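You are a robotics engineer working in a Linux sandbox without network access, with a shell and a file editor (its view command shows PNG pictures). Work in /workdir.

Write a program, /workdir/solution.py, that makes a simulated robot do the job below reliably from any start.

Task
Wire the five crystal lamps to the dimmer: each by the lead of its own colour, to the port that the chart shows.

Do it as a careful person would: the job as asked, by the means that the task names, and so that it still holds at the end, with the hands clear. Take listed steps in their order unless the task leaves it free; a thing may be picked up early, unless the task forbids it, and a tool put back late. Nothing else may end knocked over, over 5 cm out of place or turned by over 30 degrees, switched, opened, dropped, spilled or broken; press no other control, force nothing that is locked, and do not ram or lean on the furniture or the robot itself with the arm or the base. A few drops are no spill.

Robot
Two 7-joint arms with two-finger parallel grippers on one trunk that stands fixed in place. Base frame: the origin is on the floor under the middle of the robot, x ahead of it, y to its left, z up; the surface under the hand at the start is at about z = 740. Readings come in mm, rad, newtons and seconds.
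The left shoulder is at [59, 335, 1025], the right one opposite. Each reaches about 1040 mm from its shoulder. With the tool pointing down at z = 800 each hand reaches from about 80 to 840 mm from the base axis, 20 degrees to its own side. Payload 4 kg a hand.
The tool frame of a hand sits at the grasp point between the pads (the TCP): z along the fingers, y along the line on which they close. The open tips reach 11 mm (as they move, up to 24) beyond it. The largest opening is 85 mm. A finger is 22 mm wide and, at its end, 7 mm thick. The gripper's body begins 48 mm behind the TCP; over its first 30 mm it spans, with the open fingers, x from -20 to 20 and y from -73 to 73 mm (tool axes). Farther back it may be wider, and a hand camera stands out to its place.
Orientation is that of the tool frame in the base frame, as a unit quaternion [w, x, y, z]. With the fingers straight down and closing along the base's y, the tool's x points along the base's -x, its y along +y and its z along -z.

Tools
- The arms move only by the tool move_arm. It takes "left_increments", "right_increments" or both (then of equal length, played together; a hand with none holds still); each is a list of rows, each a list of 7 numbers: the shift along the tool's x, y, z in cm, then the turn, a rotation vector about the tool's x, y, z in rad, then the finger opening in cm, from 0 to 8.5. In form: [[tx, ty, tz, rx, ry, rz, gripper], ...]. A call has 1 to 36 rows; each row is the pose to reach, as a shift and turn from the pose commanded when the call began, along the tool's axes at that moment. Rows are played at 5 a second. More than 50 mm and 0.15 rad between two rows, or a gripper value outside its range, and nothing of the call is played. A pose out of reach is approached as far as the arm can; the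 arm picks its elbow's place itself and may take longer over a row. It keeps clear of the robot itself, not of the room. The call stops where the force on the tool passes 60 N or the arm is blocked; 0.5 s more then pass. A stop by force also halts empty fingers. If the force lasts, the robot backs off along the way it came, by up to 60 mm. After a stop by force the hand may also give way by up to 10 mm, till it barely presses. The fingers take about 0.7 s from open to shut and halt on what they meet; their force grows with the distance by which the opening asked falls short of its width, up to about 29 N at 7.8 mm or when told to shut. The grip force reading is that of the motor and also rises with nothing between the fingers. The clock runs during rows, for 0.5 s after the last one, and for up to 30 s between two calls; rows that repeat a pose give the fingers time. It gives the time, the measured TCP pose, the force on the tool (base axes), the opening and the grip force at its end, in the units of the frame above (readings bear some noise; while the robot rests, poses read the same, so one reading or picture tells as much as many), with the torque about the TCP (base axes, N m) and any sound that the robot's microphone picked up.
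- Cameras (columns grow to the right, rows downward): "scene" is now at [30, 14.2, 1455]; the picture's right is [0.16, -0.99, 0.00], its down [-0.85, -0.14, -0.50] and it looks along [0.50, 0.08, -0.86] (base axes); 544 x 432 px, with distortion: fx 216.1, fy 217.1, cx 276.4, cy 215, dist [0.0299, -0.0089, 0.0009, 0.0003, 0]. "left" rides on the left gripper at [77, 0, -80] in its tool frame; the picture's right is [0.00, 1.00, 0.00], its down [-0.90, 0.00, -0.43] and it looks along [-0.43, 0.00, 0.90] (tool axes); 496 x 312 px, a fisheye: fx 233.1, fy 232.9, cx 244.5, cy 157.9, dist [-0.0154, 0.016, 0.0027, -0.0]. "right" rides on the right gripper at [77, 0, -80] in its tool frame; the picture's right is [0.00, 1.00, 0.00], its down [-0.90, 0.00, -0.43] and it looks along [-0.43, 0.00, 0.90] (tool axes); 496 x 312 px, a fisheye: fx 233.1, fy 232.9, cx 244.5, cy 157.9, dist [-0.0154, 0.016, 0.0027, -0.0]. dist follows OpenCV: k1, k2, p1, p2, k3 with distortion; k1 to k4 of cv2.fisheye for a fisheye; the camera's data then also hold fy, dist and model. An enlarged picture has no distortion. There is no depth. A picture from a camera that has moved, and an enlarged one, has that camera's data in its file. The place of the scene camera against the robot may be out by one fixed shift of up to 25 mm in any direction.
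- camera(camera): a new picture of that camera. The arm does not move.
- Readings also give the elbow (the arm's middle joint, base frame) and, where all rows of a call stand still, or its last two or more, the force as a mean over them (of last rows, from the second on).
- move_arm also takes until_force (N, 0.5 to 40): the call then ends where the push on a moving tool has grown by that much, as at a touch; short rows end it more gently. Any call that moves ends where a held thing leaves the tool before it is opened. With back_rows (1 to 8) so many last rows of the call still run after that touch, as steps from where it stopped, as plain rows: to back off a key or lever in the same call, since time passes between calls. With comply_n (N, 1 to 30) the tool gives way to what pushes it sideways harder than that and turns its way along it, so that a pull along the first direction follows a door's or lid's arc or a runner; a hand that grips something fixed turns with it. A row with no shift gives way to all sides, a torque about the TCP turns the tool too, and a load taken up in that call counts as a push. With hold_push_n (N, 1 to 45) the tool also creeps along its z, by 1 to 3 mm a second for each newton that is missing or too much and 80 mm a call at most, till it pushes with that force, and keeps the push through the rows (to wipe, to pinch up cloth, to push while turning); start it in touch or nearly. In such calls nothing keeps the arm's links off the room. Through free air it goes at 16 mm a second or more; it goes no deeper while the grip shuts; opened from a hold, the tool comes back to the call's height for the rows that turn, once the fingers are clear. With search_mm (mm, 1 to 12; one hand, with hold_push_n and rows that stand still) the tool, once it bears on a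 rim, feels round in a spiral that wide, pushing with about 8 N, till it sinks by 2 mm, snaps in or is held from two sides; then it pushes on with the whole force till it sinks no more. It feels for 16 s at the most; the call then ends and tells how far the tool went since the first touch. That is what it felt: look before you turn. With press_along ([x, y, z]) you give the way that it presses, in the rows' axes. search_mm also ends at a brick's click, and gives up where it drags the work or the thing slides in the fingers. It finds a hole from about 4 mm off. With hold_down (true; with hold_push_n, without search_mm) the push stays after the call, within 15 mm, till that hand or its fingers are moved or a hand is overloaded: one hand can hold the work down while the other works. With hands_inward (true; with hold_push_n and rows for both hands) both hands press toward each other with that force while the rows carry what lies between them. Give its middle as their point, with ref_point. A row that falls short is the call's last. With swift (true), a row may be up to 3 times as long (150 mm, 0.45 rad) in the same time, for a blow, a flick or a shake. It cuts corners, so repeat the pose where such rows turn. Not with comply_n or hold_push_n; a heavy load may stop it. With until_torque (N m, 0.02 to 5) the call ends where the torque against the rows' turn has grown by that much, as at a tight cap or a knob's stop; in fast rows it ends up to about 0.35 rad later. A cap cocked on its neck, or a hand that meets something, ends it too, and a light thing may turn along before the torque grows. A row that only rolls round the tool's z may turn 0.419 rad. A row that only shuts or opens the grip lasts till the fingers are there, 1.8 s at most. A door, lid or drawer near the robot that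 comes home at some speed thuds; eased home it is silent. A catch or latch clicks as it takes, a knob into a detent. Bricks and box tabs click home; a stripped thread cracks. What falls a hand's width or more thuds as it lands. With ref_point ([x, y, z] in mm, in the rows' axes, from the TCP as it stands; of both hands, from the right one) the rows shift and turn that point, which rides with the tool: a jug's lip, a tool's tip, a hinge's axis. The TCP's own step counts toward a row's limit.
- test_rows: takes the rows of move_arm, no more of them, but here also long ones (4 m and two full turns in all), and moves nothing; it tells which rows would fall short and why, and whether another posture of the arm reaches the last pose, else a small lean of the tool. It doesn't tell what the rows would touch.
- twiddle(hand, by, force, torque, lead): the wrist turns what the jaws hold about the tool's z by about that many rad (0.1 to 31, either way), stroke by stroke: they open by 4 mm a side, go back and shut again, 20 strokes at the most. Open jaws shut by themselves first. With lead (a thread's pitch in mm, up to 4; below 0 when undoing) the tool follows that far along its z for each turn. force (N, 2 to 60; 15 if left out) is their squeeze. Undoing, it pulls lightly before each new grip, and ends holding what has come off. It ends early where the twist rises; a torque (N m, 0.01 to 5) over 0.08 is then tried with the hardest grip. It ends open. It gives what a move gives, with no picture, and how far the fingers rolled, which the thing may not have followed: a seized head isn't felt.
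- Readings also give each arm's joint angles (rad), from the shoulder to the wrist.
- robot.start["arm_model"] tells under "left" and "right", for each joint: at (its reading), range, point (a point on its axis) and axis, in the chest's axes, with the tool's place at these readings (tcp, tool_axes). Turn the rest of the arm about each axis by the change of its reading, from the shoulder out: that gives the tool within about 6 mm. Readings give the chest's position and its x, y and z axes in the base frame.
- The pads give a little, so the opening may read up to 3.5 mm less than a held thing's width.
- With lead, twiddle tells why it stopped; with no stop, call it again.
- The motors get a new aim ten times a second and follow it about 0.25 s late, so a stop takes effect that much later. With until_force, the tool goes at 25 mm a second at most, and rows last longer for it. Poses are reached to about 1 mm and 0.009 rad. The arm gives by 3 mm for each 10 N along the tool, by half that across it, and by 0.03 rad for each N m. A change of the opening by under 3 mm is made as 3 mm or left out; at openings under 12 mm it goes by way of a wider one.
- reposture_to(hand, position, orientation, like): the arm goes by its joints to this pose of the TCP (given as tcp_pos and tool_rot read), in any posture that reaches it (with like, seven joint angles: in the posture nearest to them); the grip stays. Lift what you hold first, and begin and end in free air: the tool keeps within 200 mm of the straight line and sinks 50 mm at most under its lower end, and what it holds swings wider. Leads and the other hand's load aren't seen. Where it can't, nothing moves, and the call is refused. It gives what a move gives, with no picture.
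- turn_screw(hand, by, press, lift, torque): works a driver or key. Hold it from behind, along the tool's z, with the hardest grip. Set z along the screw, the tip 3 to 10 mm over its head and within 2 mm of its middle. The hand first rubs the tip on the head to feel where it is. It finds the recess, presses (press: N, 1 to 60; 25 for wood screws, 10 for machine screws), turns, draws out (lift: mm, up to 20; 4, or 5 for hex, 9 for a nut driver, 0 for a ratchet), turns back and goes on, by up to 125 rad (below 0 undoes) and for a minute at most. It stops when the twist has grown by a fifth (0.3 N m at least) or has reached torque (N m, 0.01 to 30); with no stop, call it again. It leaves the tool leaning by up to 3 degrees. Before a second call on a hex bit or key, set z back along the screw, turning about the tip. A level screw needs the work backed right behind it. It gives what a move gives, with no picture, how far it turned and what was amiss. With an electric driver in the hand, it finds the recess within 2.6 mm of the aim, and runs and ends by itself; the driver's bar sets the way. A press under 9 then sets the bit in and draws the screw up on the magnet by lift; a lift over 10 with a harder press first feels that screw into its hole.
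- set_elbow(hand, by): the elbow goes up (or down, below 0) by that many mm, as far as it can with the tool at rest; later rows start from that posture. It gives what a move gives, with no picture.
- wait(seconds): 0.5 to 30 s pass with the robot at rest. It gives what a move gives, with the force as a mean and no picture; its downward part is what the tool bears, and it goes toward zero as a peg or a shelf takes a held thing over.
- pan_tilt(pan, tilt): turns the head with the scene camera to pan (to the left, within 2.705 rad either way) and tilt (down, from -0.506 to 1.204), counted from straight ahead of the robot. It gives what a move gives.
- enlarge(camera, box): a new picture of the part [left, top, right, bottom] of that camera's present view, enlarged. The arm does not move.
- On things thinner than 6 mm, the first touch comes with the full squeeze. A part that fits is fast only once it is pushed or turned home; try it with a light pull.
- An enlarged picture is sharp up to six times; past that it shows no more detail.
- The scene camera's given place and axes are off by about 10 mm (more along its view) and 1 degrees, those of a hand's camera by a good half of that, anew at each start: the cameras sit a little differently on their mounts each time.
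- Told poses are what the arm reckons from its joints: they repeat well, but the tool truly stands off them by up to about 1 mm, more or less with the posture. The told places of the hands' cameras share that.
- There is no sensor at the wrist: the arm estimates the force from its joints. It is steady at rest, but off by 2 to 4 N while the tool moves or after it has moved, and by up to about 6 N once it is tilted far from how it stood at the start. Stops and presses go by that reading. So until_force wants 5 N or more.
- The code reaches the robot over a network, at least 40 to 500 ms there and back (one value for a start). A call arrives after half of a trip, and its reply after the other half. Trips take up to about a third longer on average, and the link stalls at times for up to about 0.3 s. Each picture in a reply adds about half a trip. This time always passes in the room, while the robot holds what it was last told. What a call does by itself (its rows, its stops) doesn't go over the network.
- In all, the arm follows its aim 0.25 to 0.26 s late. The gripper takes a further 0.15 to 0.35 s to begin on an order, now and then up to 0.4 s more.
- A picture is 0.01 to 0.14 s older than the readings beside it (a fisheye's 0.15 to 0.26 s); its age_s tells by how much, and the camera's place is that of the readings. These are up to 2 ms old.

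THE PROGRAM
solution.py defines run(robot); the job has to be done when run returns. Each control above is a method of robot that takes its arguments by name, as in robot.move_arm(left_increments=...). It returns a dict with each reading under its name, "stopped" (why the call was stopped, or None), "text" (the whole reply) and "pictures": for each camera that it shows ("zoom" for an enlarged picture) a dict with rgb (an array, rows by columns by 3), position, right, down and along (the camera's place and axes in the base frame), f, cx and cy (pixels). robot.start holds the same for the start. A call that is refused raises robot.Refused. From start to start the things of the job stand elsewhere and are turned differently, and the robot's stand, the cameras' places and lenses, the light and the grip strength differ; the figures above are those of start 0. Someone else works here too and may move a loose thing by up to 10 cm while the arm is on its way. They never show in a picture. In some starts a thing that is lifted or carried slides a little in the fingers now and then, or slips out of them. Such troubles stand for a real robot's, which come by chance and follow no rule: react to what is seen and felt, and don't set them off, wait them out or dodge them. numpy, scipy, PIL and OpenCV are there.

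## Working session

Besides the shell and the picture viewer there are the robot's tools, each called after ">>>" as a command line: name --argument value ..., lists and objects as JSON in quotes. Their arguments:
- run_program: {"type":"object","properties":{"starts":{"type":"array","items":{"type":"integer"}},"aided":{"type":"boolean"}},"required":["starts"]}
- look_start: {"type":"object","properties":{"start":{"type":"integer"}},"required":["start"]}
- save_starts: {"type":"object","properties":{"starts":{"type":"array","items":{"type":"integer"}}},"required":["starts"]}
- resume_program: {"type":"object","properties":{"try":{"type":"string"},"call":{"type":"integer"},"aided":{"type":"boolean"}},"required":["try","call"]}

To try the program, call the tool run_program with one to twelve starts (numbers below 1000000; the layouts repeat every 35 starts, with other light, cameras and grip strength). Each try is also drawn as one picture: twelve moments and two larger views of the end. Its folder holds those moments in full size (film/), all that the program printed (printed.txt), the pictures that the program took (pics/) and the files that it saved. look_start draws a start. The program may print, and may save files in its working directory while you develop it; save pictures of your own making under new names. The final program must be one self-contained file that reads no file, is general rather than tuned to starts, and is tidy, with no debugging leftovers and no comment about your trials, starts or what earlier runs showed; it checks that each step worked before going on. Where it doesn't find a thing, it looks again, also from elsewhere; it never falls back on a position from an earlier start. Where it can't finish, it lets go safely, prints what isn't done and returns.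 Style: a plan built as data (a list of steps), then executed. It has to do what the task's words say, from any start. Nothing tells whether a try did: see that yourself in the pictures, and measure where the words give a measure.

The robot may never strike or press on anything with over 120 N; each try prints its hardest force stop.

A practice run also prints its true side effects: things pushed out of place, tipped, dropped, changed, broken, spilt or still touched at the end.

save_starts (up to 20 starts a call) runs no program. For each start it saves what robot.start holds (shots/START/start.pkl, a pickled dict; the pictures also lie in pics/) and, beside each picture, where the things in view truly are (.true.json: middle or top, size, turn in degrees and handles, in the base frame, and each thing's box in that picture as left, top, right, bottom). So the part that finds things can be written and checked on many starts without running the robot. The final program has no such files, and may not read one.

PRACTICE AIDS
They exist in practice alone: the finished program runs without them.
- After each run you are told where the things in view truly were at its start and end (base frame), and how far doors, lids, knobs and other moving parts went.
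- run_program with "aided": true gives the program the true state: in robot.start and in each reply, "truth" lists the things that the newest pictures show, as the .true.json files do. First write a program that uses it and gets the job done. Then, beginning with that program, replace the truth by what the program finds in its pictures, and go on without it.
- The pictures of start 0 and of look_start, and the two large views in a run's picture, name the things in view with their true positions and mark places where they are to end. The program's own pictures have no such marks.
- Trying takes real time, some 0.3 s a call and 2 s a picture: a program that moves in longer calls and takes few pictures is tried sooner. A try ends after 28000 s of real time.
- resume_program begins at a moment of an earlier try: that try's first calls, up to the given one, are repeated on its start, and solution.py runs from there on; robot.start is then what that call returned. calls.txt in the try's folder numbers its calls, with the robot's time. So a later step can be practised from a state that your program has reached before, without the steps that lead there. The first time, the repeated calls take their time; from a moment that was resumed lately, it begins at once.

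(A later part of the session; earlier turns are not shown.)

View /workdir/v/a.png

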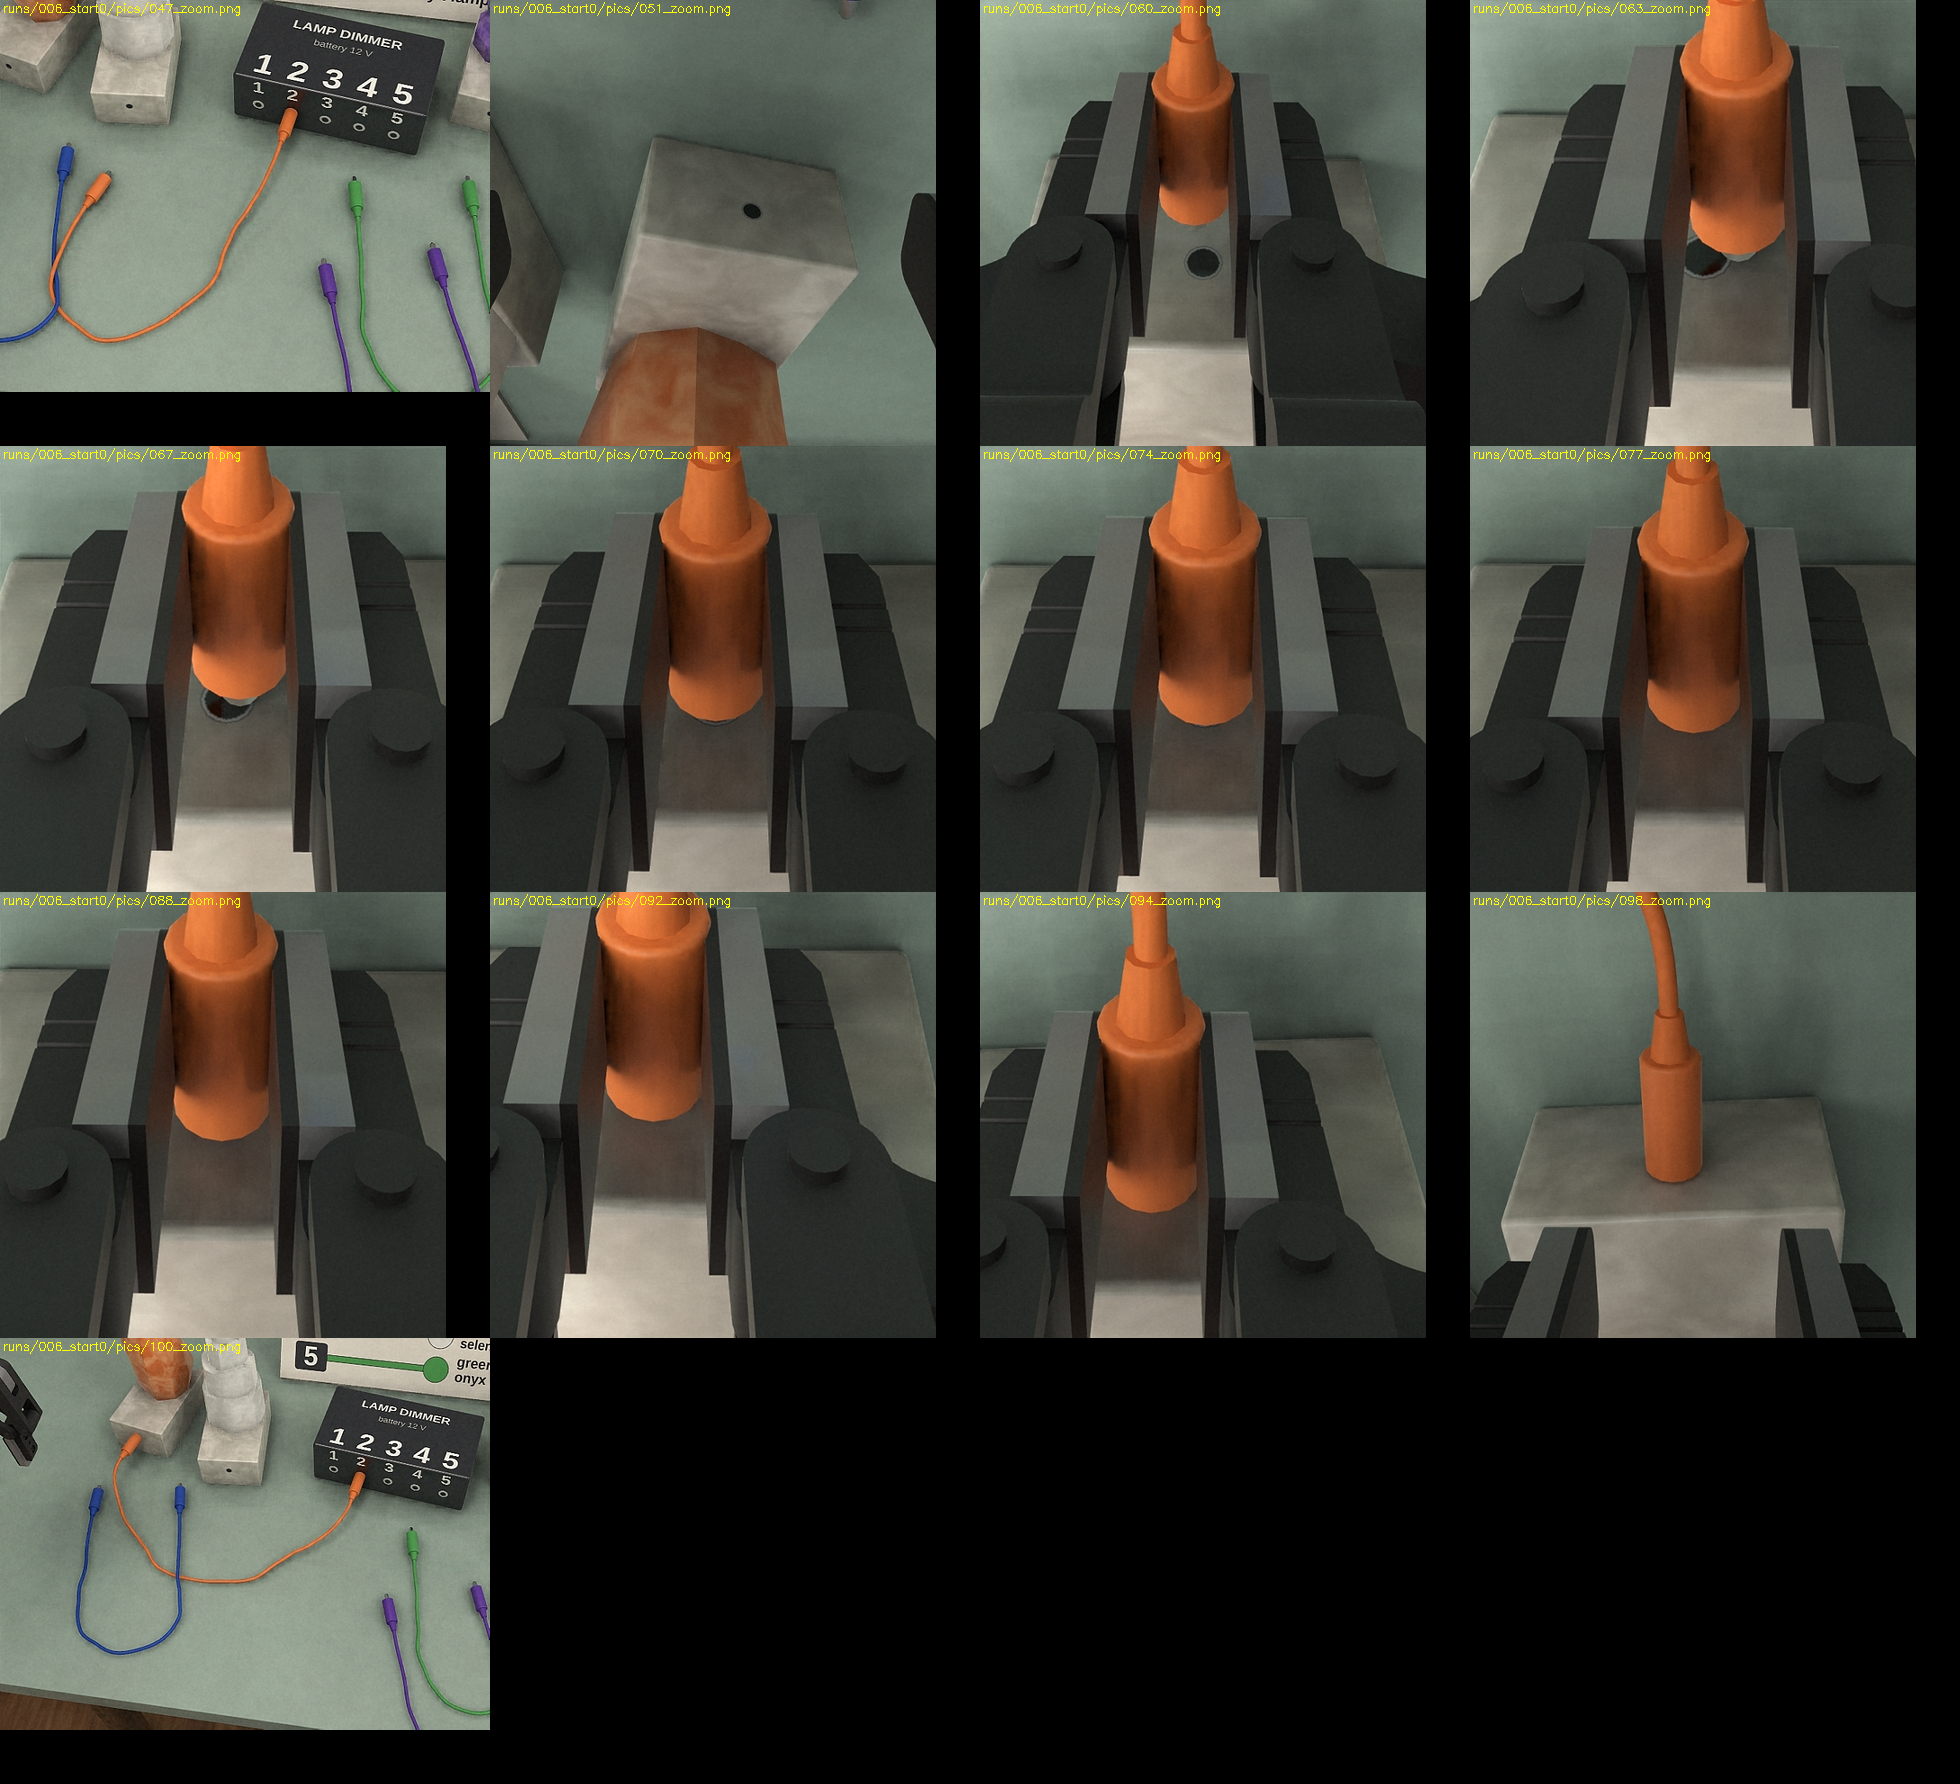

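```bash
cd /workdir; mkdir -p src; cat > src/a_head.py <<'E'
"""Wire five crystal lamps to a dimmer, each by the lead of its colour, to the port on the chart.

The head camera reads the chart and keeps track of the leads. The hand cameras, calibrated on the
dimmer's ports, measure sockets and plugs. Lengths are in mm, angles in rad, in the base frame.
"""
from dataclasses import dataclass
from itertools import product

import cv2
import numpy as np
from scipy import ndimage
from scipy.optimize import least_squares, linear_sum_assignment, minimize
from scipy.spatial.transform import Rotation

HANDS = ("left", "right")
SIDE = {"left": 1, "right": -1}
UP = np.array([0.0, 0.0, 1.0])

# The things of the job.
TABLE = 740.0
SOCKET_Z = TABLE + 30.0
PORT_PITCH = 36.0
PLUG_RADIUS = 7.0
PLUG_Z = TABLE + PLUG_RADIUS
BODY, PIN, CONE = 31.0, 9.0, 10.0
COLOURS = ("purple", "orange", "blue", "white", "green")
HUES = {"purple": (0.45, 0.89), "orange": (0.72, -0.69), "blue": (-0.62, 0.78), "green": (-0.68, -0.73)}


class Trouble(Exception):
    """A step did not come off; it may be tried again after a fresh look."""


# ---------------------------------------------------------------------------------- geometry

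def heading(yaw):
    return np.array([np.cos(yaw), np.sin(yaw), 0.0])


def leftward(yaw):
    return np.array([-np.sin(yaw), np.cos(yaw), 0.0])


def wrap(angle):
    return (angle + np.pi) % (2 * np.pi) - np.pi


def at_height(point, z):
    return np.array([point[0], point[1], z])


def flat_distance(a, b):
    return float(np.hypot(a[0] - b[0], a[1] - b[1]))


def tool_axes(yaw=0.0, tilt=0.0, roll=0.0):
    """Fingers down and tilted toward the heading yaw, the camera behind them, rolled about that heading."""
    return Rotation.from_euler("ZXY", [yaw, roll, np.pi - tilt]).as_matrix()


def sample(image, uv):
    """Bilinear values of a one-channel image at pixel places (..., 2); zero outside."""
    return ndimage.map_coordinates(image, [uv[..., 1], uv[..., 0]], order=1, cval=0.0)


class Shot:
    """A picture without distortion. `fix` corrects the told camera pose: a shift and a turn, in its axes."""

    def __init__(self, picture, fix):
        self.rgb = np.asarray(picture["rgb"])
        self.f = float(picture["f"])
        self.centre = np.array([picture["cx"], picture["cy"]], float)
        self.told = told_pose(picture)
        self.correct(fix)

    def correct(self, fix):
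        self.position, self.axes = corrected(self.told, fix)
        return self

    def project(self, points):
        v = (np.asarray(points, float) - self.position) @ self.axes
        return v[..., :2] / np.maximum(v[..., 2:], 1.0) * self.f + self.centre

    def hit(self, uv, z):
        """Where the rays through these pixels meet the level z."""
        xy = (np.asarray(uv, float) - self.centre) / self.f
        ray = np.concatenate([xy, np.ones_like(xy[..., :1])], -1) @ self.axes.T
        return self.position + ray * (z - self.position[2]) / ray[..., 2:]

    def scale(self, point):
        """Pixels for each mm at this point."""
        return self.f / float((point - self.position) @ self.axes[:, 2])

    def warp(self, points):
        """The picture's colours at a grid of points, and which of these it shows."""
        uv = self.project(points).astype(np.float32)
        height, width = self.rgb.shape[:2]
        shown = (uv > 1).all(-1) & (uv[..., 0] < width - 2) & (uv[..., 1] < height - 2)
        return cv2.remap(self.rgb, uv, None, cv2.INTER_LINEAR, borderMode=cv2.BORDER_REPLICATE), shown


def told_pose(picture):
    axes = np.array([picture["right"], picture["down"], picture["along"]], float).T
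    return np.array(picture["position"], float), axes


def corrected(pose, fix):
    position, axes = pose
    return position + axes @ fix[:3], axes @ Rotation.from_rotvec(fix[3:]).as_matrix()

E
cat > src/b_rig.py <<'E'

# ---------------------------------------------------------------------------------- the robot

class Rig:
    """Moves to poses in the base frame, and aimed pictures."""

    def __init__(self, robot):
        self.robot = robot
        self.reading = robot.start
        self.lens = robot.start["pictures"]
        self.aim = {hand: self.pose(hand) for hand in HANDS}
        self.opening = {hand: self.width(hand) for hand in HANDS}
        self.fix = {camera: np.zeros(6) for camera in HANDS + ("scene",)}
        self.head = told_pose(self.lens["scene"])
        self.mount, self.shoulder = {}, {}
        chest = np.array(robot.start["chest position"])
        for hand in HANDS:
            (tcp, tool), (position, axes) = self.pose(hand), told_pose(self.lens[hand])
            self.mount[hand] = tool.T @ (position - tcp), tool.T @ axes
            self.shoulder[hand] = chest + robot.start["arm_model"][hand]["point"][1]

    def pose(self, hand):
        w, x, y, z = self.reading[hand + "_tool_rot"]
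        return np.array(self.reading[hand + "_tcp_pos"], float), Rotation.from_quat([x, y, z, w]).as_matrix()

    def width(self, hand):
        return self.reading[hand + "_gripper_width"]

    def force(self, hand):
        return np.array(self.reading[hand + "_force"], float)

    def overreach(self, hand, position, axes):
        """By how much the wrist would lie beyond the arm's comfortable reach."""
        return float(np.linalg.norm(position - WRIST * axes[:, 2] - self.shoulder[hand])) - REACH

    def within_reach(self, hand, position, axes):
        """This position, drawn in toward the shoulder as far as needed."""
        position = np.array(position, float)
        while self.overreach(hand, position, axes) > 0:
            inward = at_height(self.shoulder[hand] - position, 0.0)
            position += 5 * inward / np.linalg.norm(inward)
        return position

    def move(self, hand, *poses, opening=None, step=45.0, rest=0, **options):
        """Go straight through these poses, (position, axes) each. Returns the reply of the last call."""
        if opening is not None:
            self.opening[hand] = opening
        path, (position, axes) = [], self.aim[hand]
        for goal, goal_axes in poses:
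            turn = Rotation.from_matrix(axes.T @ goal_axes).as_rotvec()
            count = int(max(1, np.ceil(np.linalg.norm(goal - position) / step), np.ceil(np.linalg.norm(turn) / 0.13)))
            for share in np.arange(1, count + 1) / count:
                path.append((position + share * (goal - position),
                             axes @ Rotation.from_rotvec(share * turn).as_matrix()))
            position, axes = path[-1]
        path += [(position, axes)] * (rest if path else max(rest, 1))
        while path:
            part, path = path[:30], path[30:]
            origin, frame = self.aim[hand]
            grip = float(np.clip(self.opening[hand], 0, 85)) / 10
            rows = [[*(frame.T @ (p - origin) / 10).tolist(),
                     *Rotation.from_matrix(frame.T @ r).as_rotvec().tolist(), grip] for p, r in part]
            self.reading = self.robot.move_arm(**{hand + "_increments": rows}, **options)
            self.aim[hand] = self.pose(hand) if self.reading["stopped"] else part[-1]
            if self.reading["stopped"]:
                break
        return self.reading

    def travel(self, hand, *poses, **options):
        """A move through free air, which has to arrive."""
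        for _ in range(3):
            reply = self.move(hand, *poses, **options)
            if reply["stopped"]:
                raise Trouble(f"the {hand} hand was stopped: {reply['stopped']}")
            (position, axes), (goal, goal_axes) = self.pose(hand), self.aim[hand]
            if (np.linalg.norm(position - goal) < 1.6
                    and Rotation.from_matrix(axes.T @ goal_axes).magnitude() < 0.02):
                return
            self.aim[hand], poses = (position, axes), [(goal, goal_axes)]
        raise Trouble(f"the {hand} hand fell short of its pose")

    def turn_head(self, pan, tilt):
        self.reading = self.robot.pan_tilt(pan=float(pan), tilt=float(tilt))
        self.head = told_pose(self.robot.camera(camera="scene")["pictures"]["scene"])

    def look(self, camera, points):
        """An enlarged picture that takes in these points."""
        pose, lens = self.head, self.lens[camera]
        if camera != "scene":
            (tcp, tool), (offset, axes) = self.pose(camera), self.mount[camera]
            pose = tcp + tool @ offset, tool @ axes
        position, axes = corrected(pose, self.fix[camera])
        v = (np.asarray(points, float) - position) @ axes
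        radius = np.maximum(np.hypot(v[:, 0], v[:, 1]), 1e-6)
        spread = radius / v[:, 2] if camera == "scene" else np.arctan2(radius, v[:, 2])
        uv = v[:, :2] * (lens["f"] * spread / radius)[:, None] + [lens["cx"], lens["cy"]]
        size = np.array(lens["rgb"].shape[1::-1])
        low = np.clip(np.floor(uv.min(0)), 0, size - 40)
        high = np.clip(np.ceil(uv.max(0)), low + 40, size)
        reply = self.robot.enlarge(camera=camera, box=[int(n) for n in (*low, *high)])
        return Shot(reply["pictures"]["zoom"], self.fix[camera])


def block(centre, yaw, along, across, height=(0.0, 0.0)):
    """The corners of a box, given by its spans ahead of, left of and above a point."""
    return np.array([centre + a * heading(yaw) + b * leftward(yaw) + c * UP
                     for a, b, c in product(along, across, height)])

E
cat > src/dev.py <<'E'

import pickle as _pk, json as _js
_log = {"n": 0, "truth": None, "tag": ""}
def _hook(robot):
    class R:
        start = robot.start; Refused = robot.Refused
        def __getattr__(s, k):
            fn = getattr(robot, k)
            def call(**a):
                r = fn(**a); _log["calls"] = _log.get("calls", 0) + 1; _log["t"] = r.get("time_s", _log.get("t"))
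                if "truth" in r and k == "enlarge": _log["truth"] = r["truth"]
                return r
            return call
    return R()
_look = Rig.look
def _dlook(self, camera, points):
    import sys
    s = _look(self, camera, points); _log["n"] += 1
    who = sys._getframe(1).f_code.co_name
    s.name = f"s{_log['n']:03d}_{who}_{camera}"; s.truth = _log["truth"]
    _pk.dump(dict(png=cv2.imencode('.png', s.rgb[..., ::-1])[1], f=s.f, centre=s.centre, told=s.told, fix=self.fix[camera].copy(), truth=_log["truth"], camera=camera,
                  pose=None if camera == "scene" else self.pose(camera), call=_log.get("calls"), points=np.array(points), tag=_log["tag"],
                  width=None if camera == "scene" else self.width(camera)), open(s.name + ".pkl", "wb"))
    return s
Rig.look = _dlook
E
cat > e5.py <<'E'
WRIST, REACH = 310., 712.
def run(robot):
    rig=Rig(_hook(robot))
    for h in HANDS: rig.travel(h,(np.array([380,480*SIDE[h],1050.]),tool_axes(.4*SIDE[h])),opening=85)
    rig.turn_head(0,.95)
    for y in (400,0,-400): rig.look('scene',block(np.array([0,y,TABLE]),0,(330,900),(-210,210)))
    rig.look('scene',block(np.array([800,-20,TABLE]),0,(-100,100),(-300,300),(30,400)))
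    print(rig.reading['text'])
E
cat src/a_head.py src/b_rig.py src/dev.py e5.py > solution.py
```

```text
(no output)
```

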